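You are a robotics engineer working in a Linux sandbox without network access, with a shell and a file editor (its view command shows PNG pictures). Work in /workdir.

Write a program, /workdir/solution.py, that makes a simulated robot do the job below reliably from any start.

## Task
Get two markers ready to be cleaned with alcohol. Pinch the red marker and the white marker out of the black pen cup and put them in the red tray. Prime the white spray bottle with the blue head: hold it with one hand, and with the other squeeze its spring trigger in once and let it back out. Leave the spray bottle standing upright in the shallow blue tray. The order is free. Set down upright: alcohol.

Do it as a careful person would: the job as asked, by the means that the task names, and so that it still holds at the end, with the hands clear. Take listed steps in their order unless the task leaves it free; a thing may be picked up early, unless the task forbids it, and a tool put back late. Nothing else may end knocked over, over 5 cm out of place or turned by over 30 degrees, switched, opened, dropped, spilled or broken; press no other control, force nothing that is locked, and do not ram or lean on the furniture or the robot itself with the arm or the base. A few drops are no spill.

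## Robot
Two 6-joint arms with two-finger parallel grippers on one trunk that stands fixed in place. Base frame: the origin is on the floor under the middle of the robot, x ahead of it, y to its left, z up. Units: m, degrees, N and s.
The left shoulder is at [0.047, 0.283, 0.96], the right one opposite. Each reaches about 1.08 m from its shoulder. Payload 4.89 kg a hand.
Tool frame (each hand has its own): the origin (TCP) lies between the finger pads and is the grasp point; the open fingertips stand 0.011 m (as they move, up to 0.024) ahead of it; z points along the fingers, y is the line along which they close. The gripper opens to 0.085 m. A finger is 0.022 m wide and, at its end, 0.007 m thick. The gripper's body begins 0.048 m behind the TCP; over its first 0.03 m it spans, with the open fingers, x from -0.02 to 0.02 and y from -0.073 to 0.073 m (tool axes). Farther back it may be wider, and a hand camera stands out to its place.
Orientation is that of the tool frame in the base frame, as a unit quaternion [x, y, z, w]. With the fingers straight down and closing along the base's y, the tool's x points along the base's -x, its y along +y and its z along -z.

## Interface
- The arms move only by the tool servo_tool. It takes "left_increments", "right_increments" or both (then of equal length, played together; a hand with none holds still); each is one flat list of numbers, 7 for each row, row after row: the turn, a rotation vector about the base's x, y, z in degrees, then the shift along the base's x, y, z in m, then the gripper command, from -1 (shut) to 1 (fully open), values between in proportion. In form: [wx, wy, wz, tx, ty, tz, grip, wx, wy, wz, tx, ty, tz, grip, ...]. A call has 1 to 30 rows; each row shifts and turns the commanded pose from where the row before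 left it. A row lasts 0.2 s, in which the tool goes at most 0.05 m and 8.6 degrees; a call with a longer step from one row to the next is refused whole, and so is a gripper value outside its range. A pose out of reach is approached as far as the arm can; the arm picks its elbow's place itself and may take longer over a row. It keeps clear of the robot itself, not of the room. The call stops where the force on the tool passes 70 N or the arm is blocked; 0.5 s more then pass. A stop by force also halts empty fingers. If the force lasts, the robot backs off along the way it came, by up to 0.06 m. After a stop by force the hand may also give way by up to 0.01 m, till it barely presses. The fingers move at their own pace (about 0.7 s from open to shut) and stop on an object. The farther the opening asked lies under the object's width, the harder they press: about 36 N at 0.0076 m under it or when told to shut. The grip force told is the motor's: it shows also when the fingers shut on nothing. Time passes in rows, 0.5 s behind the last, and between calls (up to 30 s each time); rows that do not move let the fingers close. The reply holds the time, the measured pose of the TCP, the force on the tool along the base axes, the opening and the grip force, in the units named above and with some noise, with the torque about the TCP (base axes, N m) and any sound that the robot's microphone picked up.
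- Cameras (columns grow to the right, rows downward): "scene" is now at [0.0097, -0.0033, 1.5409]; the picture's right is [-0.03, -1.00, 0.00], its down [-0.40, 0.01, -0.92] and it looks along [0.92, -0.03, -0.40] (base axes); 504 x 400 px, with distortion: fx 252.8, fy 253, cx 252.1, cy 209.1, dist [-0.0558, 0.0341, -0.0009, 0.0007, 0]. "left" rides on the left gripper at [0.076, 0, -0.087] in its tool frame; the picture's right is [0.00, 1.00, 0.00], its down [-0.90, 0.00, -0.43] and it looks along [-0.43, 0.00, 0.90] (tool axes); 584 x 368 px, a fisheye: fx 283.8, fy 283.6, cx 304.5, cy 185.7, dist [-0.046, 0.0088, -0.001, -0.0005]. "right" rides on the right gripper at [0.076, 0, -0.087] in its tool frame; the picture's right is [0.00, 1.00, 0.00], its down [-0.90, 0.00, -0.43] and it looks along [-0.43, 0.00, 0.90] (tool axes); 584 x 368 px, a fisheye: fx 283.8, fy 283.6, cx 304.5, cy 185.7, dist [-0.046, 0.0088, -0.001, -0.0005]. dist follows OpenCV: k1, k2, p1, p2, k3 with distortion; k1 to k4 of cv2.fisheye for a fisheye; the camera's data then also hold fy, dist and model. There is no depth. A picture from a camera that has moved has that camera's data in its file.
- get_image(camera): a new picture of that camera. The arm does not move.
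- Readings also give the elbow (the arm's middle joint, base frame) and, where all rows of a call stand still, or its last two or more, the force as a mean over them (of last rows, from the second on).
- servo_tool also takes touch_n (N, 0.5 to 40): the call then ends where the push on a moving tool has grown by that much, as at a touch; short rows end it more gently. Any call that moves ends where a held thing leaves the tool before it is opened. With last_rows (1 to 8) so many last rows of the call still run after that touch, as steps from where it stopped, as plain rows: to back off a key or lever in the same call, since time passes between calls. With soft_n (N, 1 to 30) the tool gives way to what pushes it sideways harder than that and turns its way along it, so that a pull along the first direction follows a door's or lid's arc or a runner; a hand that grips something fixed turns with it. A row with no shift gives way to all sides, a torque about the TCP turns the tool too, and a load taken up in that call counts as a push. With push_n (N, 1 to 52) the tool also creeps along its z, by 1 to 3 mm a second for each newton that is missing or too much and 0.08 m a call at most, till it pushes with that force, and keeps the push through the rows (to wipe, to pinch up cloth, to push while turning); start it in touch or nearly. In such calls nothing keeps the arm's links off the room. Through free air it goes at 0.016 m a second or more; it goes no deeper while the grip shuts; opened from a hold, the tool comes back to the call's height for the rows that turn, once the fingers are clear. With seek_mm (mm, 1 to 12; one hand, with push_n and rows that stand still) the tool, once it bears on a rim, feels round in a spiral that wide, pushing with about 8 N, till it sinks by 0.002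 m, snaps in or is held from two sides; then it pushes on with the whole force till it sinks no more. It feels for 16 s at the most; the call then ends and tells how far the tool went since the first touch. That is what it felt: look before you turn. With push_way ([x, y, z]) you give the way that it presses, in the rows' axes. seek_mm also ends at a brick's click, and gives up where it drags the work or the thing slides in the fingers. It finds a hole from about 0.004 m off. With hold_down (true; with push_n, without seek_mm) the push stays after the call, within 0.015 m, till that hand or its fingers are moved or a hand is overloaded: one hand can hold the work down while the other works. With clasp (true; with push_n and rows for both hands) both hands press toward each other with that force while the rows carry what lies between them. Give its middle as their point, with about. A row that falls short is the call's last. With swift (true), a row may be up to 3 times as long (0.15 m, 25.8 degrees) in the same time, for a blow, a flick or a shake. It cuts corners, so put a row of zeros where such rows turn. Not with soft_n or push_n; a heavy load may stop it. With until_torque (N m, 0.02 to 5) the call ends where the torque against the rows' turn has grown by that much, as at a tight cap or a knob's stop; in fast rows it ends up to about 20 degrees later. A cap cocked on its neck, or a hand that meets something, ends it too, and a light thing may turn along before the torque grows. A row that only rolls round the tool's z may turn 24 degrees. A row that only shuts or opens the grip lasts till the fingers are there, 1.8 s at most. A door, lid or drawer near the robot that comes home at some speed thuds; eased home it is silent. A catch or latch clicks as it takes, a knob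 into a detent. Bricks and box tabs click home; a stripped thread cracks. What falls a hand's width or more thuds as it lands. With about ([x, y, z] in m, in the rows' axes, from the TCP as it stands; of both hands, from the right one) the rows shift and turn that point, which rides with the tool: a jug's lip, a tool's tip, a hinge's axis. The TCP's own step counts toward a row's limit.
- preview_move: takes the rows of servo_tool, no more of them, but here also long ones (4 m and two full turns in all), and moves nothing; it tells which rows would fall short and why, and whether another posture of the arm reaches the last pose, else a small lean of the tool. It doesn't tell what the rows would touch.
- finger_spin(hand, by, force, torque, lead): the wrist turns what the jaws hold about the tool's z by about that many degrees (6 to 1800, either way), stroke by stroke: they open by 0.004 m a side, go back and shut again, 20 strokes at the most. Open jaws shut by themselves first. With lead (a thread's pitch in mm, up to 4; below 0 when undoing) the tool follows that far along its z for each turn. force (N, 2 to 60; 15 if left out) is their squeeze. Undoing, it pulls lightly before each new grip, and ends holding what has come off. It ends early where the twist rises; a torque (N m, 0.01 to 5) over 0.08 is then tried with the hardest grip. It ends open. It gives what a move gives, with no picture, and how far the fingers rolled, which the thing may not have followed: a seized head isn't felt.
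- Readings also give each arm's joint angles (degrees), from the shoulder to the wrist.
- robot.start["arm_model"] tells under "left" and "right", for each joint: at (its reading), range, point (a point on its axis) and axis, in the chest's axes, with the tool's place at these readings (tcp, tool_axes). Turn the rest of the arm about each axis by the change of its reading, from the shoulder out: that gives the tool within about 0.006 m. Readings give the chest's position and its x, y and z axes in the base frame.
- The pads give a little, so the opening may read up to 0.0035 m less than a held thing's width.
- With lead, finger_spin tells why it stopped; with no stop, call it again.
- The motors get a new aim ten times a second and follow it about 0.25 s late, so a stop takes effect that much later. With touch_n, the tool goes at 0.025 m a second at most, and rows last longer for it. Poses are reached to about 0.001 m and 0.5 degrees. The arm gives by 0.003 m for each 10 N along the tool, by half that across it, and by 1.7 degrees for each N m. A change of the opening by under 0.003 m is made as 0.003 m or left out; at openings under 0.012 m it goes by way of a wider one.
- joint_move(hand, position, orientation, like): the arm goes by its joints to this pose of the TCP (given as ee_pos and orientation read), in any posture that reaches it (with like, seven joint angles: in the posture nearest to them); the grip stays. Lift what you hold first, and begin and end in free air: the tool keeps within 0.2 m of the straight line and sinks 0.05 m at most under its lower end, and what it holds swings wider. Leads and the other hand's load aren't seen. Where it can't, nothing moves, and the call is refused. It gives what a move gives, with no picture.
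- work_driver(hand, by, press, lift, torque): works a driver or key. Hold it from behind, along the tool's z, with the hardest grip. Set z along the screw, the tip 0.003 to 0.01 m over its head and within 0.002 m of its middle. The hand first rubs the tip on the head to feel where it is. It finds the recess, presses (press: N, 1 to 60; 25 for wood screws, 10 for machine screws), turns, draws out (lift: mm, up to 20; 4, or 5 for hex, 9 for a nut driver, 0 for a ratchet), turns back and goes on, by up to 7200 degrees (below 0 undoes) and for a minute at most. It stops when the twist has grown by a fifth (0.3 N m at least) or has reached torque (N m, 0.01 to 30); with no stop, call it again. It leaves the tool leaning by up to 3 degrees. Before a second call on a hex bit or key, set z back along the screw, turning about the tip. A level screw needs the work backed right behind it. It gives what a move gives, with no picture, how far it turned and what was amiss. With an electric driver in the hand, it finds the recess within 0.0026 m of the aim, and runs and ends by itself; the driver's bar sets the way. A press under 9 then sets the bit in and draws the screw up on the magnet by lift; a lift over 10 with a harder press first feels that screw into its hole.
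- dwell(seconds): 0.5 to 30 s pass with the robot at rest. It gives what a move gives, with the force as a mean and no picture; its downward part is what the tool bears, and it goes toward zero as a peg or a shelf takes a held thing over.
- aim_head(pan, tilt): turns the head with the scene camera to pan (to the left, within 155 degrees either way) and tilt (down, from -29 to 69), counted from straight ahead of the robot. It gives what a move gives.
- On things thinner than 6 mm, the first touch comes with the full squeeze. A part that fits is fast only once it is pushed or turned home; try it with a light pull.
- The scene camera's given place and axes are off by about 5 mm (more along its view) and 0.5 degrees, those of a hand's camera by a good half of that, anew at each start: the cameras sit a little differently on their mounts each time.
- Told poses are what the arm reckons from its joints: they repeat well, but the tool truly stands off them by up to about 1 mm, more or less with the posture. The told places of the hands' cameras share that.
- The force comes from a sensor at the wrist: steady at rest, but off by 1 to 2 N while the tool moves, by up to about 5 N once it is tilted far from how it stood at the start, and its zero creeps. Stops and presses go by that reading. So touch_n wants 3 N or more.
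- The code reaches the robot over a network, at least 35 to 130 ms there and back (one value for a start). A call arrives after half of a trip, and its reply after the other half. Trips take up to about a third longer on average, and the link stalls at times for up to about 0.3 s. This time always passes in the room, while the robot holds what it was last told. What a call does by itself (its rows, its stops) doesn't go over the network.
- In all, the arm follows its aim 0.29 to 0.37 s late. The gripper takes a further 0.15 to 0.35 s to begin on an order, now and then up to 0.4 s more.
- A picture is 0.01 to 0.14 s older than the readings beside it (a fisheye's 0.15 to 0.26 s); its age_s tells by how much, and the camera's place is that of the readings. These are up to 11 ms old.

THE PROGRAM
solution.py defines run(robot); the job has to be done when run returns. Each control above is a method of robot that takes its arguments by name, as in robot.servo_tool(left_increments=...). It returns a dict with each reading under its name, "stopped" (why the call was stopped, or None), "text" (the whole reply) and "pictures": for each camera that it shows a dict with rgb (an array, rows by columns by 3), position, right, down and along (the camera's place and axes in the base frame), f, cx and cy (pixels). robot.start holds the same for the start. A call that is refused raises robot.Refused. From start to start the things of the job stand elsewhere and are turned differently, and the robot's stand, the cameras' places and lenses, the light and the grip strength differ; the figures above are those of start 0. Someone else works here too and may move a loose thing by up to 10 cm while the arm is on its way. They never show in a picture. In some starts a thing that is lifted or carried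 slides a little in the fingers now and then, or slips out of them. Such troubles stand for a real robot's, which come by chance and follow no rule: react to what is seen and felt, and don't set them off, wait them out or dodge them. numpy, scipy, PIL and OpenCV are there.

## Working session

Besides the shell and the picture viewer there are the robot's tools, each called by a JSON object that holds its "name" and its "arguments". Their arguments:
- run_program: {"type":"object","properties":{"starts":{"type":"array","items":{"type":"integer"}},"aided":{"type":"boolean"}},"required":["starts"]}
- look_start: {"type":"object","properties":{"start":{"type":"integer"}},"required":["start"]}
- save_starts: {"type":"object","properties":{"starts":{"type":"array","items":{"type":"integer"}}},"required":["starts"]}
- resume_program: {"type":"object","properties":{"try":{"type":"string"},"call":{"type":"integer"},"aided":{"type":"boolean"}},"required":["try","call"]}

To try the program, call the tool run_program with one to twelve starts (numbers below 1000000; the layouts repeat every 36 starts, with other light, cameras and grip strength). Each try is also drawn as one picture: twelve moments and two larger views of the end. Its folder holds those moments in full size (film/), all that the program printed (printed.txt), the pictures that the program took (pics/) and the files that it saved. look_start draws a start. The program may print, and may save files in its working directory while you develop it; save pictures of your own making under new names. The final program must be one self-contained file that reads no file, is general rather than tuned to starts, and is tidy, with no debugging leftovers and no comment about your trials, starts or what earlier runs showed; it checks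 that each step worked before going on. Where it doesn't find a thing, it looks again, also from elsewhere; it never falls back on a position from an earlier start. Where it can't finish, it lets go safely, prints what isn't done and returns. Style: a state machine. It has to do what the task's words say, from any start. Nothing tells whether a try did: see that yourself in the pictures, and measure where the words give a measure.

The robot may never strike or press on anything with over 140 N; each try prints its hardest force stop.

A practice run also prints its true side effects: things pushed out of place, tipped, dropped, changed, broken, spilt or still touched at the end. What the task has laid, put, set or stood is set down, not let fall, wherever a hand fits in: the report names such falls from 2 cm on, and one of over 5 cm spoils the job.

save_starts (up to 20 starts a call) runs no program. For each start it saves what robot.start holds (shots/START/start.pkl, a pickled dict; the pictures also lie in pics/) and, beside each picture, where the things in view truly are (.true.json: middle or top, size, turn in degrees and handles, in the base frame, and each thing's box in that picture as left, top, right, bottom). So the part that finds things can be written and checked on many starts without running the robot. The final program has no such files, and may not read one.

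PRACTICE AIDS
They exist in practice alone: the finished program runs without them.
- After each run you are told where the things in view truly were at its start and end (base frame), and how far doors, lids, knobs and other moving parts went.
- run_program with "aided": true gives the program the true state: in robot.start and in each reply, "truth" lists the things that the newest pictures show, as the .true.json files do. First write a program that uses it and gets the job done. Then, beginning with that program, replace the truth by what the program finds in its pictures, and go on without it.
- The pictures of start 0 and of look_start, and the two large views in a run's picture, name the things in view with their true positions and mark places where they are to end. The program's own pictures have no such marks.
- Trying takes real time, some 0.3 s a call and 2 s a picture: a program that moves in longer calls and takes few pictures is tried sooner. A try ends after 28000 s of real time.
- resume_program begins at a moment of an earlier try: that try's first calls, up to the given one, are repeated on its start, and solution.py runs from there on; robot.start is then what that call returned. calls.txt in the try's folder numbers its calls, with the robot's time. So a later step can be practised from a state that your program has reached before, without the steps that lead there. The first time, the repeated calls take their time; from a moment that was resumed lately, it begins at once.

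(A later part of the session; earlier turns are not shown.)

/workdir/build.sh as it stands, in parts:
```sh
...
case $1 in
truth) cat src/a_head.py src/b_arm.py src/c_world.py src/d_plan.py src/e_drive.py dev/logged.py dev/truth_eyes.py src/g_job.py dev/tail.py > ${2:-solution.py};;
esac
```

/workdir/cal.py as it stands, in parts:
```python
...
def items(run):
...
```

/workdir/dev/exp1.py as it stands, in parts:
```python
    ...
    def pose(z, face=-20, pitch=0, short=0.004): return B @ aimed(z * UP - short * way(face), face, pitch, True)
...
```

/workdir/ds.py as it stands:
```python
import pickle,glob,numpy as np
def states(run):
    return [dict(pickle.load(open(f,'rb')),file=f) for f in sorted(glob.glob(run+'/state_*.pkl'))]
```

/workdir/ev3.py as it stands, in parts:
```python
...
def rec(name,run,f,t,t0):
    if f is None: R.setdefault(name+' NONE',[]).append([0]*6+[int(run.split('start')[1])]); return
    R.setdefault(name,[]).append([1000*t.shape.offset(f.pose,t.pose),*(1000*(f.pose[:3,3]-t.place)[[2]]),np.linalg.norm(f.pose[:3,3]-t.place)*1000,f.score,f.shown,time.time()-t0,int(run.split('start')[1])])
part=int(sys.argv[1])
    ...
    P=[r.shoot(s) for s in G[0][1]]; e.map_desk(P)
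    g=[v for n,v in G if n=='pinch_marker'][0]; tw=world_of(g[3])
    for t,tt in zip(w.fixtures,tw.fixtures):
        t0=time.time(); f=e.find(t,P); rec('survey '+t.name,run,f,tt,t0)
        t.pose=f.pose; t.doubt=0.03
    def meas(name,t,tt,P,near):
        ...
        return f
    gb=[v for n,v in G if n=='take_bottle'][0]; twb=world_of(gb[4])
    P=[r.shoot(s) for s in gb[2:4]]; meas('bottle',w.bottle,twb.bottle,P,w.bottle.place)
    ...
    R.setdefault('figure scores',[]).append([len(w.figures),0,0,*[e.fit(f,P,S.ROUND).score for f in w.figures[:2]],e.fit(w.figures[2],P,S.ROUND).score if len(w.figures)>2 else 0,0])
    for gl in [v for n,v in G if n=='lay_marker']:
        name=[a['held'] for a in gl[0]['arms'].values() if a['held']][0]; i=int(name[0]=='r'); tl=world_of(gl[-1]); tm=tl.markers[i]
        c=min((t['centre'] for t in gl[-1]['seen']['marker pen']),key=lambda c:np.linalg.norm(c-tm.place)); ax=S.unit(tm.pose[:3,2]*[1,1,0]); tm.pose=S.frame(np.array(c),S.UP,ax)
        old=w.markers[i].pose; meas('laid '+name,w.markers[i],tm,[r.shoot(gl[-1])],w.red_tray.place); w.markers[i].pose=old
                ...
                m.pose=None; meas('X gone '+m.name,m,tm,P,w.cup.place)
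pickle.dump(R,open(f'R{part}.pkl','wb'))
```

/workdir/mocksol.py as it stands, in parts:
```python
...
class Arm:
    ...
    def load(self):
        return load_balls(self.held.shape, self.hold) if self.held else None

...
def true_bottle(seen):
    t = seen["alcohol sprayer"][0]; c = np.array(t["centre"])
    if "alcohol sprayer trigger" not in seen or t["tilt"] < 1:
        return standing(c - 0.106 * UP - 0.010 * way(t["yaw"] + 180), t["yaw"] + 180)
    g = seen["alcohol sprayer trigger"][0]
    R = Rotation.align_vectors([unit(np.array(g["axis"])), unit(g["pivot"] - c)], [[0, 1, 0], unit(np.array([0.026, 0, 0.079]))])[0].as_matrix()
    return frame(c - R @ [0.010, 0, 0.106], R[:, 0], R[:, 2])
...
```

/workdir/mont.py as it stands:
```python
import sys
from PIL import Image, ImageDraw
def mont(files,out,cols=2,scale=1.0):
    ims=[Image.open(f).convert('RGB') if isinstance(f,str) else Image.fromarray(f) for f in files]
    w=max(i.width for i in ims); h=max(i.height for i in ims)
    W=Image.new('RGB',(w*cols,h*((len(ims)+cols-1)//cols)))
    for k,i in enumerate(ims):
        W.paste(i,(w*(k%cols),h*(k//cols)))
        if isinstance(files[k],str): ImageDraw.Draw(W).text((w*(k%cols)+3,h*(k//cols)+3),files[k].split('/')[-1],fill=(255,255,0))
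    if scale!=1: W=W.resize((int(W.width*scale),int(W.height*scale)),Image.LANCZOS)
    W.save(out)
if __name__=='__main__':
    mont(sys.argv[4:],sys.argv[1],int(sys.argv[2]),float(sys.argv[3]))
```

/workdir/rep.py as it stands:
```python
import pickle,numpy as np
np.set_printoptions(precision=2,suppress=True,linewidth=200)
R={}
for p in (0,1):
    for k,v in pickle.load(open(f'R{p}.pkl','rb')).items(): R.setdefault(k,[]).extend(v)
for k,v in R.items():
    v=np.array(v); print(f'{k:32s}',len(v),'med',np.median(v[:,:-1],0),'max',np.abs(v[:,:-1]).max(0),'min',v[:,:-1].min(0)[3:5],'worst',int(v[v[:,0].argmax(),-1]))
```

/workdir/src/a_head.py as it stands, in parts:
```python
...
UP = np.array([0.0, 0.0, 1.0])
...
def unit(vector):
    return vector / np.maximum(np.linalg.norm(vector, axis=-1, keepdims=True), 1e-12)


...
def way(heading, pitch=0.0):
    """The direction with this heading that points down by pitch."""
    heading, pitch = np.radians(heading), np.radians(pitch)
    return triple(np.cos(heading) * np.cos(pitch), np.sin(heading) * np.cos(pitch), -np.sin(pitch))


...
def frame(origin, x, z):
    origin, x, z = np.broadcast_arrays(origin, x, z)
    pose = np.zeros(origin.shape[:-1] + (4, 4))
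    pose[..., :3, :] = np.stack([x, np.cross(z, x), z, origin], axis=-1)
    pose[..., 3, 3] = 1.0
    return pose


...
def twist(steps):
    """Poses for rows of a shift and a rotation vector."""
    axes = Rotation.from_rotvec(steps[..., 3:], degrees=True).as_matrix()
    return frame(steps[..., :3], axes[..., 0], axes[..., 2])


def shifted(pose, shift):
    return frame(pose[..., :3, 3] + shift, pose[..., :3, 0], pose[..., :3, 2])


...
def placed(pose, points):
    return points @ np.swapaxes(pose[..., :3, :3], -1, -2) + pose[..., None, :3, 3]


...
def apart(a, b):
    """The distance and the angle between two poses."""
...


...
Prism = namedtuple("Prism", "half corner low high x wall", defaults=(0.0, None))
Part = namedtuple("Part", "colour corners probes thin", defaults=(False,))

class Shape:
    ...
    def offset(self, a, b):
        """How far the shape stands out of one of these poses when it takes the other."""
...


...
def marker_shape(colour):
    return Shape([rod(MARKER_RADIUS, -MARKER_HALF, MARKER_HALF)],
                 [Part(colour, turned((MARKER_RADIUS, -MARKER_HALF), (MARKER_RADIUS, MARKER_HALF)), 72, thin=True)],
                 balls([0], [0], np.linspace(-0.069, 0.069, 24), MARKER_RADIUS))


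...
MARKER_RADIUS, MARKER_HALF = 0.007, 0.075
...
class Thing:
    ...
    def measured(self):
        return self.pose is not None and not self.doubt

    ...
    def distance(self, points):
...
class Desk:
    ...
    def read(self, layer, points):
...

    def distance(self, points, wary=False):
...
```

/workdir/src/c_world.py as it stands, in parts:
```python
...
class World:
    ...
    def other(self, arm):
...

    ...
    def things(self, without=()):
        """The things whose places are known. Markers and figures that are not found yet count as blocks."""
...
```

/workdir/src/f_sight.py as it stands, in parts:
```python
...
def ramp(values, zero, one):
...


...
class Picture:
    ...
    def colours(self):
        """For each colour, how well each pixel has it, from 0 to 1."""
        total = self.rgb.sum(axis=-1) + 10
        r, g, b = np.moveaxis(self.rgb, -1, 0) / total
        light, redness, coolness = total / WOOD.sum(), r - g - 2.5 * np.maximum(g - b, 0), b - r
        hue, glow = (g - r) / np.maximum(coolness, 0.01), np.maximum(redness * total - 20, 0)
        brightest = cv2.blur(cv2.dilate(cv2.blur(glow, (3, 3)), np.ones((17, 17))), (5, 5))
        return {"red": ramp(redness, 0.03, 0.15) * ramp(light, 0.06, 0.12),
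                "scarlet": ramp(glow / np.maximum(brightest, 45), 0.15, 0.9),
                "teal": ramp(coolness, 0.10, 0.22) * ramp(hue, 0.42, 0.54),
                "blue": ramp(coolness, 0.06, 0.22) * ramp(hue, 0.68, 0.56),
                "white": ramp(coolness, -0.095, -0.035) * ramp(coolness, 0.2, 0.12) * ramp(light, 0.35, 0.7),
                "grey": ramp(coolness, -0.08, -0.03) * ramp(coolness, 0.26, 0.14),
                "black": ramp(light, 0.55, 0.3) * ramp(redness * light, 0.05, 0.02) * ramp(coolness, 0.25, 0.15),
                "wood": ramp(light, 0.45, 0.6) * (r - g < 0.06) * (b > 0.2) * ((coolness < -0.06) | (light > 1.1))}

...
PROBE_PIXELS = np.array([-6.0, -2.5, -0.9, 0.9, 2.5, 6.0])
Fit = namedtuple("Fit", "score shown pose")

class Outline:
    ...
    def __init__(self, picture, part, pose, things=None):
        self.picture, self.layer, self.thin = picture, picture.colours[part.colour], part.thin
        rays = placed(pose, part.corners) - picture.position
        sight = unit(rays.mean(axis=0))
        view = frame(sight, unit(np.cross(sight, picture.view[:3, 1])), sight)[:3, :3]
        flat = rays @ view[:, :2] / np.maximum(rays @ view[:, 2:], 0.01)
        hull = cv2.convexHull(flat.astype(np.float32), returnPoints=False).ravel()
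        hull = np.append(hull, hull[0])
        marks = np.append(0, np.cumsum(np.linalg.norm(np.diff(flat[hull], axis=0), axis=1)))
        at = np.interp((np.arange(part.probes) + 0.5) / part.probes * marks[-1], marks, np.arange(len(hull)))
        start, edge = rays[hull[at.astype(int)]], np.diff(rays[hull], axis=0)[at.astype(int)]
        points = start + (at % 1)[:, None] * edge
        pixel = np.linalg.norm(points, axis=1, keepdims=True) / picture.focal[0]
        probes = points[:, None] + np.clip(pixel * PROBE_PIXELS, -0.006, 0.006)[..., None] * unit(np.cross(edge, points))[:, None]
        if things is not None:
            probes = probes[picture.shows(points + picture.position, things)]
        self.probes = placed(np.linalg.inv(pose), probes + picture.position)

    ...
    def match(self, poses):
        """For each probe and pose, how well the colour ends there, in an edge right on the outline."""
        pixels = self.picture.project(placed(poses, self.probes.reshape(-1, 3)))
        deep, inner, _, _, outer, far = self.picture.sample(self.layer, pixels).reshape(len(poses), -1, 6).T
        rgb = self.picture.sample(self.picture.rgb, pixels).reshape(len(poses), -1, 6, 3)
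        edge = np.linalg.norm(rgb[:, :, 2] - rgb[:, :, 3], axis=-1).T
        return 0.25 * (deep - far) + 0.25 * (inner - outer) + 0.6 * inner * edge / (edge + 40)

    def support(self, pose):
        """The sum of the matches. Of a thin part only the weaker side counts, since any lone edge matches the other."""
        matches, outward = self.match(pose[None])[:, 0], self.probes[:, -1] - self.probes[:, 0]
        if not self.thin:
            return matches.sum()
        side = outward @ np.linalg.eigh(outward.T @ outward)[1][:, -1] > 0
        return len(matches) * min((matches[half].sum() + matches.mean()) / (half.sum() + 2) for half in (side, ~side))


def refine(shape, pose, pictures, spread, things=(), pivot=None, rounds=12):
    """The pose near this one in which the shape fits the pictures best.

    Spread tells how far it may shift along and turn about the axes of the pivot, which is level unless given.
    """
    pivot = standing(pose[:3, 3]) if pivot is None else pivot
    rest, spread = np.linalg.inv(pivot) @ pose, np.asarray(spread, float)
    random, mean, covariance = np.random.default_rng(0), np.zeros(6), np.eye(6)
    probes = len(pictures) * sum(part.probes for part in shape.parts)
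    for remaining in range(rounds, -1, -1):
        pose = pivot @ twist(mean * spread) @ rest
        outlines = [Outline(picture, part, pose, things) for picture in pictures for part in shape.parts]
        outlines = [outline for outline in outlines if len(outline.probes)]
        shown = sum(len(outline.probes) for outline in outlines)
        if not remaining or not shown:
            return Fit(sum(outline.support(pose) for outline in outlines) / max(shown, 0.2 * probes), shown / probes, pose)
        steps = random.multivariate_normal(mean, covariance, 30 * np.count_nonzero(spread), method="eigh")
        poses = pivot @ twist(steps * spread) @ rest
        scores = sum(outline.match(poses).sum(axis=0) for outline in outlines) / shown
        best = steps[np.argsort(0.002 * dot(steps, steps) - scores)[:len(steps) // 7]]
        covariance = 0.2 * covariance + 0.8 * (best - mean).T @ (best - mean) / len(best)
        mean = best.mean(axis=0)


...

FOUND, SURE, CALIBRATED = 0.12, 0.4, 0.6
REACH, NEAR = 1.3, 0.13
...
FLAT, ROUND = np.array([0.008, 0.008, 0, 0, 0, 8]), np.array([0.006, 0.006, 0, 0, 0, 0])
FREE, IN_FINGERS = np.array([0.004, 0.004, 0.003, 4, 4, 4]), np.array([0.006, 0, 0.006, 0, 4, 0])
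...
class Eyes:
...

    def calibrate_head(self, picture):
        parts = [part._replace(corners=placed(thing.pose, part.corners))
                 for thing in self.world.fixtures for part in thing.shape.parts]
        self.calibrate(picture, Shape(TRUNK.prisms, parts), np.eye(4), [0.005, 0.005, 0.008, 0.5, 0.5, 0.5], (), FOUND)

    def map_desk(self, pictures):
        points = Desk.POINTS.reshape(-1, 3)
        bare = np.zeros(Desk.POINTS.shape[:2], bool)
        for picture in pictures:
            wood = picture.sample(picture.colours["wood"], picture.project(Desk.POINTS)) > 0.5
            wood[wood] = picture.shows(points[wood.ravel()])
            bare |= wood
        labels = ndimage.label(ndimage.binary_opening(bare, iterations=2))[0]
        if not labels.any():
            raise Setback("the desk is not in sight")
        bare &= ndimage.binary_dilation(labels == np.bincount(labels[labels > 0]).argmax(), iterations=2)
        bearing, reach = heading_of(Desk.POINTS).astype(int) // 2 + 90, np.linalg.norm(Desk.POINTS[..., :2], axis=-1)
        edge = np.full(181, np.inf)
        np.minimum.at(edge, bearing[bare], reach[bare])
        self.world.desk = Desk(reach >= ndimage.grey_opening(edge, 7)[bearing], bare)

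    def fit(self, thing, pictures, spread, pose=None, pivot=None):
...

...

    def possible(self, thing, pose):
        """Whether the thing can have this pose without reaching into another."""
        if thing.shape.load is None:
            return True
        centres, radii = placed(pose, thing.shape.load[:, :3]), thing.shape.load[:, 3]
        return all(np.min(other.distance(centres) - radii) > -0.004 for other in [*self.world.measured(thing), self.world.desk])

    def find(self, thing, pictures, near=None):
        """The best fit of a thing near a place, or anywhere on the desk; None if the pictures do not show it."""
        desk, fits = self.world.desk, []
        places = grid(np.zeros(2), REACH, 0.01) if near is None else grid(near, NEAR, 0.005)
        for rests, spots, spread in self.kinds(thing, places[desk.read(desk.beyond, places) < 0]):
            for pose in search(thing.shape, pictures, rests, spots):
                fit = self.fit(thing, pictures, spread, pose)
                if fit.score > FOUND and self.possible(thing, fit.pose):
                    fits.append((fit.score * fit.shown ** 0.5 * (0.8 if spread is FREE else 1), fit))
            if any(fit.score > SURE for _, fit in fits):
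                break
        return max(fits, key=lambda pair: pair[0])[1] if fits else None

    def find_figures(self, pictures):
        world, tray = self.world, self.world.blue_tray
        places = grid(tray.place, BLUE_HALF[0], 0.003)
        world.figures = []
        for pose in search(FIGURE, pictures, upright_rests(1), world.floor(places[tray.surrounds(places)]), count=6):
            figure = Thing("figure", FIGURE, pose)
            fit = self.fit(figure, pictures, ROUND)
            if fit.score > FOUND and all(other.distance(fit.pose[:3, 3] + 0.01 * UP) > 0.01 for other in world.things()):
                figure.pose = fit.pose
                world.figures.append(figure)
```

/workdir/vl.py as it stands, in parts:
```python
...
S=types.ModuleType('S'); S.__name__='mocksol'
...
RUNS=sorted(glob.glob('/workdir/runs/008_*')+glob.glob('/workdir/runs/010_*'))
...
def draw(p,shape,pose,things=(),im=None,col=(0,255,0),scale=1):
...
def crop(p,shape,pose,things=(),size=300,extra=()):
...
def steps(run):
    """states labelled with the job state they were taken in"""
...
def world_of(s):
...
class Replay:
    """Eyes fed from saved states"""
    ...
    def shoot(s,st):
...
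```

```bash
cd /workdir && cat > ev7.py <<'EOF'
from vl import *
import mont,sys
ims=[]
for run in RUNS[:6]:
    G=steps(run); r=Replay(); w=r.w; e=r.e
    P=[r.shoot(s) for s in G[0][1]]; e.map_desk(P)
    g=[v for n,v in G if n=='pinch_marker']; r.shoot(g[0][0])
    gl=[v for n,v in G if n=='lay_marker'][-1]; tl=world_of(gl[-1]); tm=tl.markers[1]
    for t,tt in zip(w.fixtures,tl.fixtures): t.pose=tt.pose
    c=min((t['centre'] for t in gl[-1]['seen']['marker pen']),key=lambda c:np.linalg.norm(c-tm.place)); ax=S.unit(tm.pose[:3,2]*[1,1,0]); tm.pose=S.frame(np.array(c),S.UP,ax)
    p=r.shoot(gl[-1]); m=w.markers[1]
    f=e.find(m,[p],w.red_tray.place); f0=e.fit(m,[p],S.FLAT,tm.pose); print(f and f[:2],f0[:2],m.shape.offset(f0.pose,tm.pose))
    im=draw(p,m.shape,tm.pose,w.measured(m),col=(0,0,255))
    if f: draw(p,m.shape,f.pose,w.measured(m),im)
    ims+= [im[:,140:470],np.dstack([p.colours['scarlet']*255]*3).astype(np.uint8)[:,140:470]]
mont.mont(ims,'v/a.png',4,1)
EOF
OMP_NUM_THREADS=1 python3 ev7.py
```

```text
(np.float64(0.23825931549072266), 0.7916666666666666) (np.float64(0.368790350462261), 1.0) 0.0031972181244768415
(np.float64(0.3574881389223296), 0.7083333333333334) (np.float64(0.2729897750051398), 1.0) 0.004224704142337568
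(np.float64(0.16786104838053387), 0.7638888888888888) (np.float64(0.29759000142415365), 0.7777777777777778) 0.0016432659134726006
(np.float64(0.30768936020987375), 0.8472222222222222) (np.float64(0.30975973195043105), 0.8611111111111112) 0.0018269170925560394
(np.float64(0.24200856685638428), 0.75) (np.float64(0.25501573407972183), 1.0) 0.003099871697944681
None (np.float64(0.3461188347108902), 0.8888888888888888) 0.0018291129128370773
```

View /workdir/v/a.png

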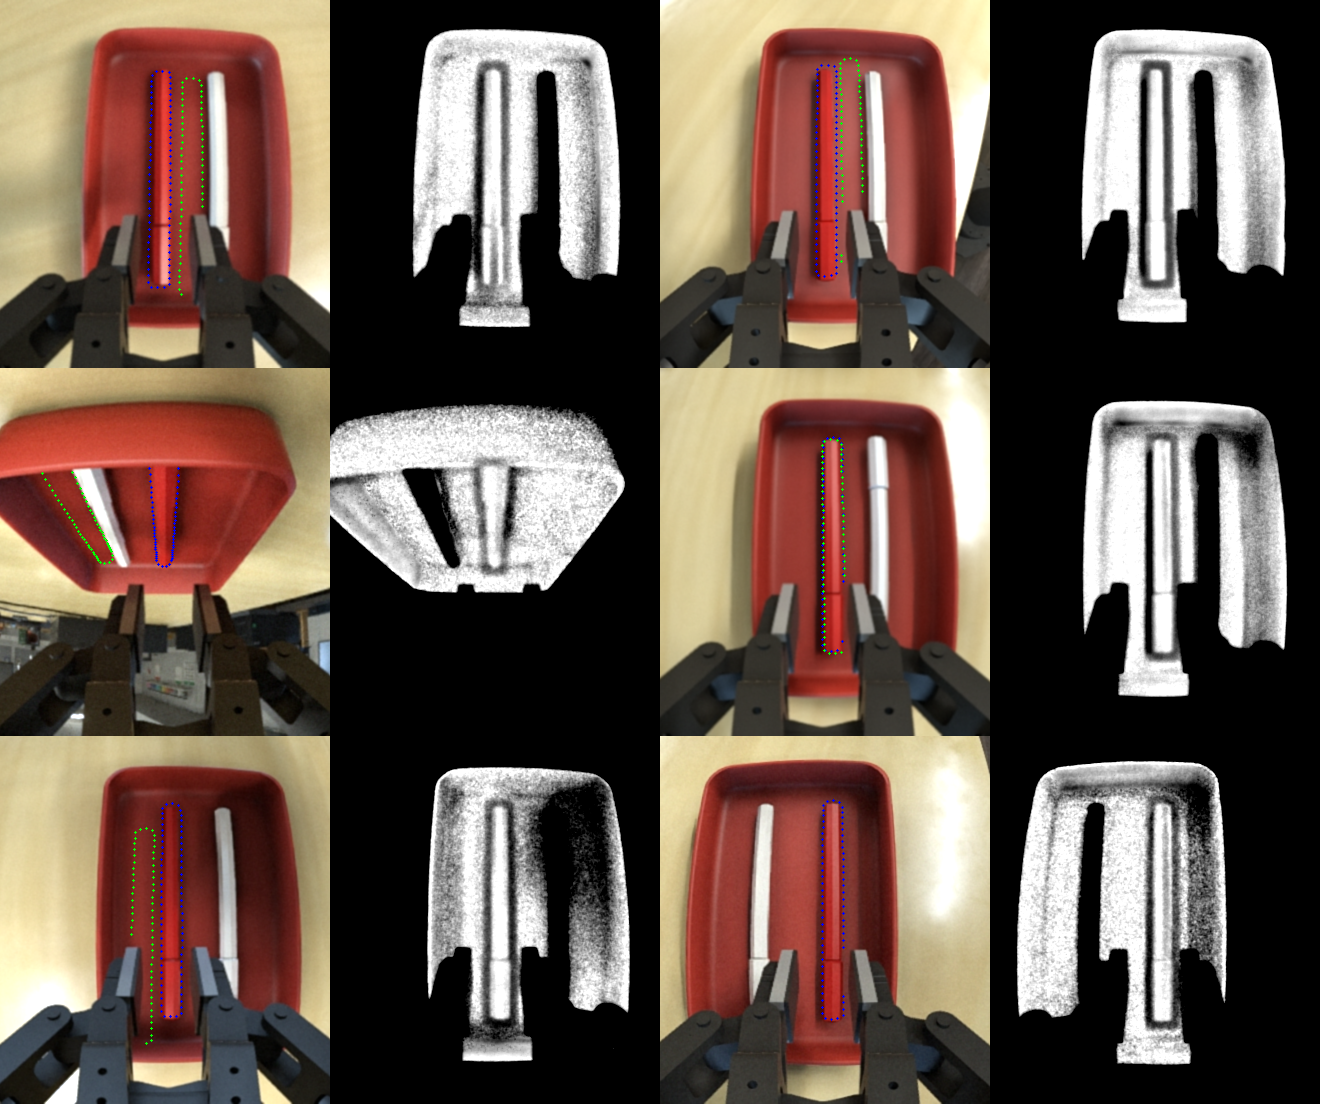

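```bash
cd /workdir && python3 - <<'EOF'
p='src/f_sight.py'; s=open(p).read()
old=s[s.index('        hue, glow ='):s.index('                "teal":')]
new='''        hue = (g - r) / np.maximum(coolness, 0.01)
        red = ramp(redness, 0.03, 0.15) * ramp(light, 0.06, 0.12)
        glow = redness * total
        red_around = cv2.blur(red * glow, (141, 141)) / np.maximum(cv2.blur(red, (141, 141)), 0.5)
        return {"red": red,
                "scarlet": ramp(glow - np.maximum(red_around, 20), 0, 55),
'''
s=s.replace(old,new)
old=s[s.index('    def support(self, pose):'):s.index('def refine(')]
new='''    def weaker_side(self, pose):
        """The sum of the matches if all were like those of the weaker side; a lone edge gives nothing."""
        matches, outward = self.match(pose[None])[:, 0], self.probes[:, -1] - self.probes[:, 0]
        side = outward @ np.linalg.eigh(outward.T @ outward)[1][:, -1] > 0
        return len(matches) * min((matches[half].sum() + matches.mean()) / (half.sum() + 2) for half in (side, ~side))


'''
s=s.replace(old,new)
s=s.replace("self.picture, self.layer, self.thin = picture, picture.colours[part.colour], part.thin","self.picture, self.layer = picture, picture.colours[part.colour]")
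s=s.replace('''            return Fit(sum(outline.support(pose) for outline in outlines) / max(shown, 0.2 * probes), shown / probes, pose)''','''            count = max(shown, 0.25 * probes)
            return Fit(sum(outline.match(pose[None]).sum() for outline in outlines) / count,
                       sum(outline.weaker_side(pose) for outline in outlines) / count, shown / probes, pose)''')
s=s.replace('"score shown pose"','"score weaker_side shown pose"')
s=s.replace("FOUND, SURE, CALIBRATED = 0.12, 0.4, 0.6","FOUND, SURE, CALIBRATED = 0.2, 0.45, 0.6")
s=s.replace("if fit.score > FOUND and self.possible(thing, fit.pose):","if fit.score > FOUND and self.possible(thing, fit):")
old=s[s.index('    def possible(self'):s.index('    def find(self')]
new='''    def possible(self, thing, fit):
        """Whether the fit leaves the thing clear of the others and, for a marker, rests on more than a lone edge."""
        if thing.shape.load is None:
            return True
        if thing in self.world.markers and fit.weaker_side < 0.0:
            return False
        centres, radii = placed(fit.pose, thing.shape.load[:, :3]), thing.shape.load[:, 3]
        return all(np.min(other.distance(centres) - radii) > -0.004 for other in [*self.world.measured(thing), self.world.desk])

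'''
s=s.replace(old,new)
open(p,'w').write(s)
p='src/a_head.py'; s=open(p).read()
s=s.replace('Part = namedtuple("Part", "colour corners probes thin", defaults=(False,))','Part = namedtuple("Part", "colour corners probes")')
s=s.replace("(MARKER_RADIUS, MARKER_HALF)), 72, thin=True)]","(MARKER_RADIUS, MARKER_HALF)), 72)]")
open(p,'w').write(s)
p='ev3.py'; s=open(p).read()
s=s.replace("*(1000*(f.pose[:3,3]-t.place)[[2]]),np.linalg.norm(f.pose[:3,3]-t.place)*1000,f.score,f.shown,","np.linalg.norm(f.pose[:3,3]-t.place)*1000,f.weaker_side,f.score,f.shown,")
s=s.replace("t0=time.time(); f=e.find(t,P); rec('survey '+t.name,run,f,tt,t0)\n        t.pose=f.pose; t.doubt=0.03","t.pose=tt.pose; t.doubt=0.03")
open(p,'w').write(s)
p='rep.py'; s=open(p).read()
s=s.replace("[3:5]","[2:5]")
open(p,'w').write(s)
EOF
rm -f R0.pkl R1.pkl; export OMP_NUM_THREADS=1; time (python3 ev3.py 0 & python3 ev3.py 1; wait); python3 rep.py
```

```text
bottle                           23 med [3.98 2.1  0.36 0.49 1.   0.79] max [9.16 4.97 0.46 0.59 1.   2.65] min [0.21 0.33 0.78] worst 38
red tray                         23 med [2.05 1.49 0.77 0.83 1.   0.24] max [4.37 3.56 0.81 0.87 1.   0.51] min [0.37 0.71 0.88] worst 48
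X empty tray white marker NONE   23 med [0. 0. 0. 0. 0. 0.] max [0 0 0 0 0 0] min [0 0 0] worst 0
X empty tray red marker NONE     21 med [0. 0. 0. 0. 0. 0.] max [0 0 0 0 0 0] min [0 0 0] worst 0
cup                              23 med [0.89 0.89 0.52 0.58 1.   0.21] max [7.1  2.19 0.62 0.65 1.   0.27] min [0.4  0.47 0.89] worst 48
white marker                     23 med [1.01 1.01 0.58 0.7  0.66 0.12] max [2.6  2.6  0.68 0.76 0.81 0.53] min [0.36 0.54 0.65] worst 55
red marker                       23 med [1.13 1.13 0.52 0.61 0.62 0.11] max [2.4  2.4  0.66 0.72 0.81 0.29] min [0.38 0.49 0.45] worst 55
blue tray                        23 med [2.08 1.59 0.69 0.79 0.92 0.54] max [5.29 3.68 0.79 0.86 0.98 1.05] min [0.45 0.61 0.79] worst 0
figures                          23 med [2.   1.22 1.71 0.   0.   0.44] max [3.   3.65 2.79 0.   0.   0.57] min [0.05 0.   0.  ] worst 0
figure scores                    23 med [2.   0.   0.   0.49 0.45 0.  ] max [3.   0.   0.   0.59 0.53 0.29] min [0.   0.39 0.34] worst 0
laid white marker                23 med [2.07 1.85 0.79 0.85 1.   0.26] max [15.59 15.06  0.9   0.92  1.    0.6 ] min [0.23 0.54 0.74] worst 48
laid red marker                  23 med [2.73 2.32 0.29 0.48 1.   0.27] max [10.55 10.03  0.56  0.61  1.    1.4 ] min [0.1  0.32 0.78] worst 48
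X gone white marker NONE         21 med [0. 0. 0. 0. 0. 0.] max [0 0 0 0 0 0] min [0 0 0] worst 0
2nd red marker                   23 med [1.15 1.15 0.52 0.66 0.76 0.13] max [2.89 2.89 0.67 0.74 0.9  0.43] min [0.44 0.59 0.66] worst 57
X gone white marker              2 med [257.68 268.3    0.13   0.22   0.62   2.  ] max [257.79 268.66   0.13   0.22   0.62   2.59] min [0.12 0.22 0.62] worst 49
X empty tray red marker          2 med [292.71 236.92   0.04   0.25   0.45   0.45] max [305.04 248.03   0.04   0.27   0.47   0.47] min [0.03 0.23 0.43] worst 6
real	1m20.315s
user	2m17.:00s
sys	0m1.218s
```

```bash
cd /workdir && python3 - <<'EOF'
p='src/f_sight.py'; s=open(p).read()
old=s[s.index('    def weaker_side(self, pose):'):s.index('def refine(')]
s=s.replace('\n'+old,'\n\n')
s=s.replace('''        """For each probe and pose, how well the colour ends there, in an edge right on the outline."""''','''        """Like contrast, and sharper: it also asks for an edge right on the outline."""''')
s=s.replace('''        return 0.25 * (deep - far) + 0.25 * (inner - outer) + 0.6 * inner * edge / (edge + 40)
''','''        return np.sum(0.25 * (deep - far) + 0.25 * (inner - outer) + 0.6 * inner * edge / (edge + 40), axis=0)
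''')
old=s[s.index('            count = max(shown, 0.25 * probes)'):s.index('        steps = random.multi')]
s=s.replace(old,'''            score = sum(outline.match(pose[None])[0] for outline in outlines) / max(shown, 0.25 * probes)
            return Fit(score, shown / probes, pose)
''')
s=s.replace("outline.match(poses).sum(axis=0) for","outline.match(poses) for")
s=s.replace('"score weaker_side shown pose"','"score shown pose"')
old=s[s.index('    def possible(self'):s.index('    def find(self')]
new='''    def possible(self, thing, pose):
        """Whether a marker or the bottle can have this pose without reaching into something else."""
        if thing.shape.load is None:
            return True
        centres, radii = placed(pose, thing.shape.load[:, :3]), thing.shape.load[:, 3]
        others = [*self.world.measured(thing), self.world.desk]
        return all(np.min(other.distance(centres) - radii) > -0.004 for other in others)

'''
s=s.replace(old,new)
s=s.replace("self.possible(thing, fit):","self.possible(thing, fit.pose):")
s=s.replace("if fit.score > FOUND and all(other.distance(fit.pose[:3, 3] + 0.01 * UP) > 0.01 for other in world.things()):",
 "if fit.score * fit.shown > 0.17 and all(other.distance(fit.pose[:3, 3] + 0.01 * UP) > 0.01 for other in world.things()):")
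s+='''
    def has_moved(self, thing, pictures, tolerance):
        """Whether the pictures show that a thing has left the place where it was measured."""
        here = self.fit(thing, pictures, FLAT / 5)
        if here.shown < 0.3:
            return False
        best = self.find(thing, pictures, thing.place)
        if best is None:
            return True
        return thing.shape.offset((best if best.score > here.score + 0.08 else here).pose, thing.pose) > tolerance

    def measure_hold(self, arm, pictures):
        """Finds out how the held thing sits in the fingers by now, and returns how far it has slid."""
        thing, fits = arm.held, []
        for sag, turn in itertools.product((0, 0.015, 0.03, 0.045), (0, -15, 15)):
            pose = shifted(arm.pose @ twist(np.array([0, 0, 0, 0, turn, 0.0])) @ arm.hold, -sag * UP)
            fits.append(self.fit(thing, pictures, IN_FINGERS, pose, arm.pose))
        here = self.fit(thing, pictures, IN_FINGERS / 8, pivot=arm.pose)
        best = max(fits, key=lambda fit: fit.score * fit.shown ** 0.5)
        print(here[:2], best[:2])
        if best.score < max(here.score + 0.05, FOUND):
            return 0.0
        slide = thing.shape.offset(best.pose, thing.pose)
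        thing.pose, arm.hold = best.pose, np.linalg.inv(arm.pose) @ best.pose
        return slide
'''
open(p,'w').write(s)
EOF
cat > ev8.py <<'EOF'
from vl import *
import mont,sys
R={}; part=int(sys.argv[1]); rng=np.random.default_rng(part)
def rec(k,v,run): R.setdefault(k,[]).append([*v,*[0]*(6-len(v)),int(run.split('start')[1])])
for k,run in enumerate(RUNS):
    if k%2!=part: continue
    G=steps(run)
    if len(G)<4: continue
    r=Replay(); w=r.w; e=r.e
    P=[r.shoot(s) for s in G[0][1]]; e.map_desk(P)
    g=[v for n,v in G if n=='pinch_marker'][0]; gb=[v for n,v in G if n=='take_bottle'][0]
    tw=world_of(g[3]); twb=world_of(gb[4])
    for t,tt in zip(w.fixtures,tw.fixtures): t.pose=tt.pose
    for t,ss in ((w.bottle,gb[2:4]),(w.red_tray,g[:1]),(w.cup,g[1:3]),(w.blue_tray,gb[:2])):
        Q=[r.shoot(s) for s in ss]; t.pose=e.find(t,Q,t.place).pose
        if t is w.cup:
            for m in w.markers: m.pose=e.find(m,Q,t.place).pose
    e.find_figures(Q)
    before=[t.shape.offset(e.fit(t,P,S.FLAT).pose,t.pose)*1000 for t in w.fixtures]
    e.calibrate_head(P[1])
    after=[t.shape.offset(e.fit(t,P[:1],S.FLAT if t is not w.cup else S.ROUND).pose,t.pose)*1000 for t in w.fixtures]
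    rec('head before',before,run); rec('head after',after+[e.mounts['scene'].score],run)
    def trial(name,t,Q,tol):
        t0=time.time(); fa=e.has_moved(t,Q,tol); dt=time.time()-t0; keep=t.pose; out=[]
        for d in (0.015,0.03,0.06,0.1):
            t.pose=S.shifted(keep,d*S.way(rng.uniform(0,360))); out.append(1-e.has_moved(t,Q,tol))
        t.pose=keep; rec(name,[fa,*out,dt],run)
    for t in w.fixtures: trial('head '+t.name,t,P[:1] if t is not w.blue_tray else P[1:],0.02)
    name=[a['held'] for a in [v for n,v in G if n=='lay_marker'][0][0]['arms'].values() if a['held']][0]; m=w.markers[name[0]=='r']
    trial('runup marker',m,[r.shoot(g[3])],0.008)
    trial('runup bottle',w.bottle,[r.shoot(gb[4])],0.010)
pickle.dump(R,open(f'R{part}.pkl','wb'))
EOF
sed -i "s/print(f'{k:32s}',len(v),'med'/print(f'{k:24s}',len(v),'sum',v[:,:-1].sum(0),'med'/" rep.py
rm -f R0.pkl R1.pkl; export OMP_NUM_THREADS=1; time (python3 ev8.py 0 & python3 ev8.py 1; wait); python3 rep.py
```

```text
head before              23 sum [465.12 293.23 290.07 339.72   0.     0.  ] med [18.01 13.05 11.38 15.29  0.    0.  ] max [39.94 22.23 23.84 25.59  0.    0.  ] min [5.73 5.07 0.  ] worst 56
head after               23 sum [456.7  225.78 231.22 392.26  14.67   0.  ] med [18.66  8.76  9.79 13.93  0.64  0.  ] max [33.62 20.85 18.49 47.31  0.73  0.  ] min [4.3  0.   0.53] worst 40
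head spray bottle        23 sum [ 7.   8.   2.   1.   2.  12.9] med [0.   0.   0.   0.   0.   0.58] max [1.   1.   1.   1.   1.   0.76] min [0. 0. 0.] worst 3
head red tray            23 sum [ 1.   17.    3.    0.    0.    7.91] med [0.   1.   0.   0.   0.   0.34] max [1.   1.   1.   0.   0.   0.43] min [0. 0. 0.] worst 48
head pen cup             23 sum [ 0.   19.    3.    1.    0.    3.65] med [0.   1.   0.   0.   0.   0.16] max [0.   1.   1.   1.   0.   0.19] min [0. 0. 0.] worst 0
head blue tray           23 sum [ 1.   17.    1.    0.    0.    7.79] med [0.   1.   0.   0.   0.   0.34] max [1.   1.   1.   0.   0.   0.38] min [0. 0. 0.] worst 40
runup marker             23 sum [1.  7.  3.  3.  3.  3.3] med [0.  0.  0.  0.  0.  0.1] max [1.   1.   1.   1.   1.   0.68] min [0. 0. 0.] worst 55
runup bottle             23 sum [ 9.    1.    0.    0.    1.   18.32] med [0.   0.   0.   0.   0.   0.85] max [1.   1.   0.   0.   1.   1.11] min [0. 0. 0.] worst 0
real	3m10.388s
user	5m49.478s
sys	0m1.192s
```

```bash
cd /workdir && python3 - <<'EOF'
p='src/f_sight.py'; s=open(p).read()
old=s[s.index('    def has_moved('):s.index('    def measure_hold(')]
new='''    def has_moved(self, thing, pictures, tolerance):
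        """Whether the pictures show that a thing has left the place where it was measured."""
        fit = self.fit(thing, pictures, FLAT)
        return fit.shown > 0.15 and (fit.score < FOUND or apart(fit.pose, thing.pose)[0] > tolerance)

'''
s=s.replace(old,new)
old=s[s.index('    def calibrate_head('):s.index('    def map_desk(')]
s=s.replace(old,'')
s=s.replace("        print(here[:2], best[:2])\n","        self.dbg = here, best\n")
open(p,'w').write(s)
p='ev8.py'; s=open(p).read()
old=s[s.index("    before=["):s.index("    def trial")]
s=s.replace(old,'')
s=s.replace("t0=time.time(); fa=e.has_moved(t,Q,tol); dt=time.time()-t0; keep","fa=e.has_moved(t,Q,tol); f=e.fit(t,Q,S.FLAT); rec(name+' fit',[1000*S.apart(f.pose,t.pose)[0],0,f.score,f.shown],run); dt=0; keep")
s=s.replace("P[1:],0.02)","P[1:],0.035)")
s=s.replace('''pickle.dump(R''','''    gl=[v for n,v in G if n=='lay_marker'][0]; m.pose=None
    trial('hover red tray',w.red_tray,[r.shoot(gl[2])],0.008)
    gs=[v for n,v in G if n=='stand_bottle' and len(v)>1]
    if gs:
        w.bottle.pose=S.true_bottle(gs[-1][0]['seen']); trial('hover blue tray',w.blue_tray,[r.shoot(gs[-1][0])],0.008)
pickle.dump(R''')
open(p,'w').write(s)
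EOF
rm -f R0.pkl R1.pkl; export OMP_NUM_THREADS=1; time (python3 ev8.py 0 & python3 ev8.py 1; wait); python3 rep.py; grep -B1 -h "HOLD" runs/010_start47/log.txt | grep -v "^--" | tail -42 | cut -c1-170
```

```text
head spray bottle fit    23 sum [350.58   0.    14.04  21.69   0.     0.  ] med [11.26  0.    0.62  1.    0.    0.  ] max [41.75  0.    0.74  1.    0.    0.  ] min [0.43 0.14 0.  ] worst 56
head spray bottle        23 sum [ 1 18 12  4  4  0] med [0. 1. 1. 0. 0. 0.] max [1 1 1 1 1 0] min [0 0 0] worst 56
head red tray fit        23 sum [254.93   0.    15.3   23.     0.     0.  ] med [11.    0.    0.65  1.    0.    0.  ] max [21.91  0.    0.91  1.    0.    0.  ] min [0.47 1.   0.  ] worst 55
head red tray            23 sum [ 0 23 19  4  2  0] med [0. 1. 1. 0. 0. 0.] max [0 1 1 1 1 0] min [0 0 0] worst 0
head pen cup fit         23 sum [251.97   0.    20.45  20.9    0.     0.  ] med [9.53 0.   0.91 0.92 0.   0.  ] max [24.75  0.    0.96  0.92  0.    0.  ] min [0.74 0.81 0.  ] worst 38
head pen cup             23 sum [ 0 23 16  3  4  0] med [0. 1. 1. 0. 0. 0.] max [0 1 1 1 1 0] min [0 0 0] worst 0
head blue tray fit       23 sum [321.26   0.    13.04  21.94   0.     0.  ] med [15.04  0.    0.51  0.98  0.    0.  ] max [25.68  0.    0.83  1.    0.    0.  ] min [0.38 0.56 0.  ] worst 57
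head blue tray           23 sum [ 0 22 19  4  2  0] med [0. 1. 1. 0. 0. 0.] max [0 1 1 1 1 0] min [0 0 0] worst 0
runup marker fit         23 sum [86.77  0.   16.77 11.32  0.    0.  ] med [3.37 0.   0.76 0.44 0.   0.  ] max [9.18 0.   0.81 1.   0.   0.  ] min [0.49 0.43 0.  ] worst 15
runup marker             23 sum [1 1 3 8 3 0] med [0. 0. 0. 0. 0. 0.] max [1 1 1 1 1 0] min [0 0 0] worst 15
runup bottle fit         23 sum [118.45   0.    10.35  15.38   0.     0.  ] med [4.41 0.   0.45 0.62 0.   0.  ] max [9.88 0.   0.6  1.   0.   0.  ] min [0.26 0.47 0.  ] worst 40
runup bottle             23 sum [0 4 0 0 0 0] med [0. 0. 0. 0. 0. 0.] max [0 1 0 0 0 0] min [0 0 0] worst 0
hover red tray fit       23 sum [53.64  0.   19.02 16.66  0.    0.  ] med [2.08 0.   0.83 0.7  0.   0.  ] max [5.7  0.   0.88 0.94 0.   0.  ] min [0.72 0.69 0.  ] worst 0
hover red tray           23 sum [0 0 3 3 2 0] med [0. 0. 0. 0. 0. 0.] max [0 0 1 1 1 0] min [0 0 0] worst 0
hover blue tray fit      18 sum [107.01   0.     5.31   1.8    0.     0.  ] med [1.67 0.   0.06 0.02 0.   0.  ] max [26.35  0.    0.92  0.3   0.    0.  ] min [0. 0. 0.] worst 47
hover blue tray          18 sum [ 4 12 13 12 11  0] med [0. 1. 1. 1. 1. 0.] max [1 1 1 1 1 0] min [0 0 0] worst 6
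  [112] servo_tool t=241.1 [('l', 17)] L[0.6809, 0.2872, 1.2197] 0.05/40.6 R[0.5474, -0.4118, 1.5312] 0.0853/0.0 
        alcohol s [0.68, 0.287, 1.25] y-45.0 t0  | HOLD [-1, 1, 0] F[1.8, -0.2, -4.1]
  [113] servo_tool t=244.1 [('l', 11)] L[0.6332, 0.1761, 1.1501] 0.05/41.2 R[0.5474, -0.4118, 1.5313] 0.0853/0.1 
        alcohol s [0.632, 0.176, 1.181] y-45.0 t0  | HOLD [0, 1, 0] F[2.0, -0.3, -3.4]
  [114] servo_tool t=249.5 [('r', 23)] L[0.6332, 0.1763, 1.1501] 0.05/40.9 R[0.56, 0.1028, 1.2225] 0.0853/0.0 
        alcohol s [0.632, 0.177, 1.181] y-45.0 t0  | HOLD [0, 1, -1] F[2.1, -0.4, -3.6]
  [117] aim_head t=251.1 [] L[0.6332, 0.1762, 1.1501] 0.05/39.9 R[0.56, 0.1029, 1.2225] 0.0853/0.0 
        HOLD [0, 0, -1] F[2.2, -0.4, -3.7]
  [119] servo_tool t=253.0 [('r', 5)] L[0.6332, 0.1762, 1.1501] 0.05/41.1 R[0.5588, 0.1036, 1.2224] 0.0853/0.1 
        HOLD [0, 0, 0] F[2.1, -0.6, -3.5]
  [120] servo_tool t=256.5 [('r', 14)] L[0.6332, 0.1763, 1.1501] 0.05/40.9 R[0.6287, 0.1733, 1.2219] 0.0853/0.1 
        HOLD [0, 0, 0] F[2.1, -0.5, -3.7]
  [122] servo_tool t=259.4 [('r', 7)] L[0.6337, 0.1777, 1.1504] 0.05/39.9 R[0.6281, 0.1723, 1.2204] 0.0517/40.7 
        alcohol s [0.634, 0.178, 1.181] y-45.0 t2  | alcohol s [0.619, 0.194, 1.242] yNone tNone 20.0 | HOLD [0, 0, 1] F[3.8, 2.0, -1.0]
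  [124] servo_tool t=262.3 [('r', 7)] L[0.6331, 0.1763, 1.1501] 0.05/38.9 R[0.6286, 0.1733, 1.2213] 0.0853/0.1 
        alcohol s [0.633, 0.176, 1.181] y-45.0 t1  | HOLD [0, 0, 2] F[1.9, -1.0, -3.8]
  [126] servo_tool t=265.9 [('r', 14)] L[0.6331, 0.1763, 1.1501] 0.05/40.0 R[0.5583, 0.1022, 1.2221] 0.0853/0.1 
        HOLD [0, 0, 2] F[1.9, -1.0, -3.4]
  [127] servo_tool t=271.3 [('r', 23)] L[0.6331, 0.1763, 1.1501] 0.05/40.2 R[0.5469, -0.4118, 1.5304] 0.0853/0.1 
        HOLD [0, 0, 2] F[1.7, -0.9, -3.7]
  [128] servo_tool t=279.6 [('l', 9)] L[0.6533, 0.0863, 1.1446] 0.05/39.9 R[0.547, -0.4117, 1.5303] 0.0853/0.0 
        alcohol s [0.653, 0.087, 1.175] y-45.0 t1  | HOLD [0, -1, 1] F[1.9, -0.2, -3.3]
  [129] servo_tool t=281.3 [('l', 5)] L[0.6549, 0.0865, 1.1375] 0.05/40.0 R[0.547, -0.4117, 1.5303] 0.0853/0.2 
        alcohol s [0.654, 0.087, 1.168] y-45.0 t1  | HOLD [0, 0, 0] F[1.7, -0.9, -3.3]
  [130] servo_tool t=283.8 [('l', 12)] L[0.6543, 0.0862, 1.1254] 0.05/40.1 R[0.5469, -0.4116, 1.5303] 0.0853/0.0 stopped in row 9 (left hand): the force on the tool chang
        alcohol s [0.654, 0.086, 1.156] y-45.0 t0  | HOLD [0, 0, 2] F[1.3, -0.5, -0.7]
  [131] servo_tool t=285.5 [('l', 5)] L[0.6543, 0.0861, 1.1259] 0.05/40.1 R[0.547, -0.4116, 1.5303] 0.0853/0.1 
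        alcohol s [0.654, 0.086, 1.157] y-45.0 t1  | HOLD [0, 0, 1] F[2.0, -0.4, -3.5]
  [145] servo_tool t=321.4 [('r', 6)] L[0.5469, 0.4113, 1.5305] 0.0853/0.2 R[0.6543, 0.0747, 1.1442] 0.066/40.5 
        alcohol s [0.654, 0.087, 1.156] y-44.0 t1  | HOLD [-19, 1, 4] F[-1.4, -1.6, -2.5]
  [147] aim_head t=322.7 [] L[0.5469, 0.4113, 1.5305] 0.0853/0.0 R[0.6543, 0.0748, 1.1442] 0.066/41.1 
        HOLD [-19, 1, 4] F[-1.1, -1.7, -2.2]
  [149] servo_tool t=330.1 [('r', 21)] L[0.547, 0.4113, 1.5305] 0.0853/0.0 R[0.7265, -0.2935, 1.2234] 0.0663/40.7 
        alcohol s [0.736, -0.281, 1.222] y-70.0 t0  | HOLD [-12, 0, 7] F[-2.4, -1.5, -4.4]
  [151] aim_head t=331.6 [] L[0.547, 0.4113, 1.5305] 0.0853/0.0 R[0.7265, -0.2934, 1.2233] 0.0663/41.0 
        alcohol s [0.736, -0.28, 1.222] y-70.0 t0  | HOLD [0, -1, 0] F[-2.1, -1.9, -4.5]
  [153] servo_tool t=334.4 [('r', 9)] L[0.547, 0.4113, 1.5305] 0.0853/0.0 R[0.7214, -0.2937, 1.1735] 0.0663/40.6 
        alcohol s [0.731, -0.281, 1.172] y-70.0 t0  | HOLD [0, 0, 0] F[-2.7, -2.2, -4.2]
  [154] servo_tool t=337.0 [('r', 12)] L[0.5468, 0.4113, 1.5305] 0.0853/0.0 R[0.7218, -0.2943, 1.1612] 0.0663/41.0 stopped in row 10 (right hand): the force on the tool c
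        alcohol s [0.731, -0.282, 1.16] y-70.0 t0  | HOLD [0, 0, 0] F[-1.9, -1.6, -0.7]
  [155] servo_tool t=338.8 [('r', 5)] L[0.547, 0.4113, 1.5305] 0.0853/0.0 R[0.7215, -0.2942, 1.1616] 0.0663/40.8 
        HOLD [0, 0, 0] F[-2.4, -1.8, -4.2]
real	1m9.851s
user	2m4.397s
sys	0m1.312s
```

```bash
cd /workdir && cat > ev9.py <<'EOF'
from vl import *
import mont,sys
R={}; part=int(sys.argv[1]); rng=np.random.default_rng(part); ims=[]
def rec(k,v,run): R.setdefault(k,[]).append([*v,*[0]*(6-len(v)),int(run.split('start')[1])])
for k,run in enumerate(RUNS):
    if k%2!=part: continue
    G=steps(run)
    if len(G)<4: continue
    r=Replay(); w=r.w; e=r.e
    P=[r.shoot(s) for s in G[0][1]]; e.map_desk(P)
    g=[v for n,v in G if n=='pinch_marker'][0]; gb=[v for n,v in G if n=='take_bottle'][0]
    for s in g[:3]+gb[:4]: r.shoot(s)
    def test(name,ss):
        s=ss[0]; tw=world_of(s); held=[(n,a) for n,a in s['arms'].items() if a['held']]
        if not held: return
        an,a=held[0]; arm=w.arms[an=='right']
        for t,tt in zip(w.fixtures+w.markers,tw.fixtures+tw.markers): t.pose=tt.pose
        w.figures=tw.figures
        t=[t for t in w.fixtures+w.markers if t.name==a['held']][0]
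        if t is w.bottle: true=S.true_bottle(ss[-1]['seen'])
        else:
            c=min((u['centre'] for u in ss[-1]['seen']['marker pen']),key=lambda c:np.linalg.norm(c-t.place)); true=t.pose
            if np.linalg.norm(c-t.place)>0.004: return
        Q=[r.shoot(x) for x in ss]; arm.held=t; out=[]
        for sag,turn in ((0,0),(0.012,0),(0.03,0),(0,8)):
            t.pose=S.shifted(arm.pose@S.twist(np.array([0,0,0,0,turn,0.]))@np.linalg.inv(arm.pose)@true,sag*S.UP); arm.hold=np.linalg.inv(arm.pose)@t.pose
            e.measure_hold(arm,Q); out.append(1000*t.shape.offset(t.pose,true))
            if sag==0 and turn==0:
                sc=e.dbg[0]
                if out[-1]>6 and len(ims)<24: ims.append(crop(Q[0],t.shape,t.pose,w.measured(t),extra=[(t.shape,true,(0,0,255))]))
        arm.held=None; rec(name,out+[sc.score,sc.shown],run)
    for gl in [v for n,v in G if n=='lay_marker']:
        test('marker lift own',gl[:1]); test('marker hover own',gl[2:3])
    if len(gb)>7:
        test('bottle lift own',gb[6:7]); test('bottle lift head',gb[7:8])
    for gp in [v for n,v in G if n=='prime_bottle'][:1]: test('prime presser',gp[:1])
    for gs in [v for n,v in G if n=='stand_bottle' and len(v)>1]: test('hover own',gs[:1]); test('hover head',gs[1:2])
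pickle.dump(R,open(f'R{part}.pkl','wb'))
if ims: mont.mont(ims,f'v/a{part}.png',6,0.7)
EOF
sed -i "s/'sum',v\[:,:-1\].sum(0),'med'/'med'/; s/'max',np.abs/'p85',np.percentile(v[:,:4],85,0),'max',np.abs/; s/\[2:5\]/[4:]/" rep.py
rm -f R0.pkl R1.pkl; export OMP_NUM_THREADS=1; time (python3 ev9.py 0 & python3 ev9.py 1; wait); python3 rep.py
```

```text
marker lift own          46 med [26.44 31.86 29.32 27.1   0.55  0.72] p85 [61.74 50.13 49.03 62.25] max [74.55 66.45 60.98 71.04  0.81  0.75] min [0.36 0.53] worst 5
marker hover own         44 med [31.31 30.98 31.36 31.82  0.45  0.72] p85 [53.91 51.92 47.73 50.8 ] max [66.28 66.89 74.99 86.92  0.82  1.  ] min [0.14 0.58] worst 8
bottle lift own          18 med [13.24 15.1  16.77 15.01  0.25  0.36] p85 [31.09 31.63 33.36 22.39] max [35.48 35.54 35.83 36.16  0.37  0.7 ] min [0.14 0.3 ] worst 0
bottle lift head         18 med [ 0.   12.07 16.94 19.45  0.5   0.76] p85 [23.01 24.14 30.   23.73] max [36.46 36.84 36.85 32.14  0.68  0.96] min [0. 0.] worst 57
prime presser            18 med [0.   2.55 2.59 2.65 0.61 0.96] p85 [0.   4.28 4.19 4.49] max [0.   4.99 5.02 5.21 0.68 0.97] min [0.49 0.95] worst 49
hover own                18 med [ 3.87 13.8  15.66 15.11  0.32  0.34] p85 [28.51 33.7  31.65 30.21] max [42.99 40.06 37.11 35.14  0.53  0.73] min [0.14 0.25] worst 40
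hover head               18 med [ 3.95 12.   21.26 18.7   0.5   0.51] p85 [26.78 29.59 30.   24.21] max [64.8  64.6  64.8  64.64  0.74  0.96] min [0. 0.] worst 49
real	5m14.838s
user	8m56.902s
sys	0m1.581s
```

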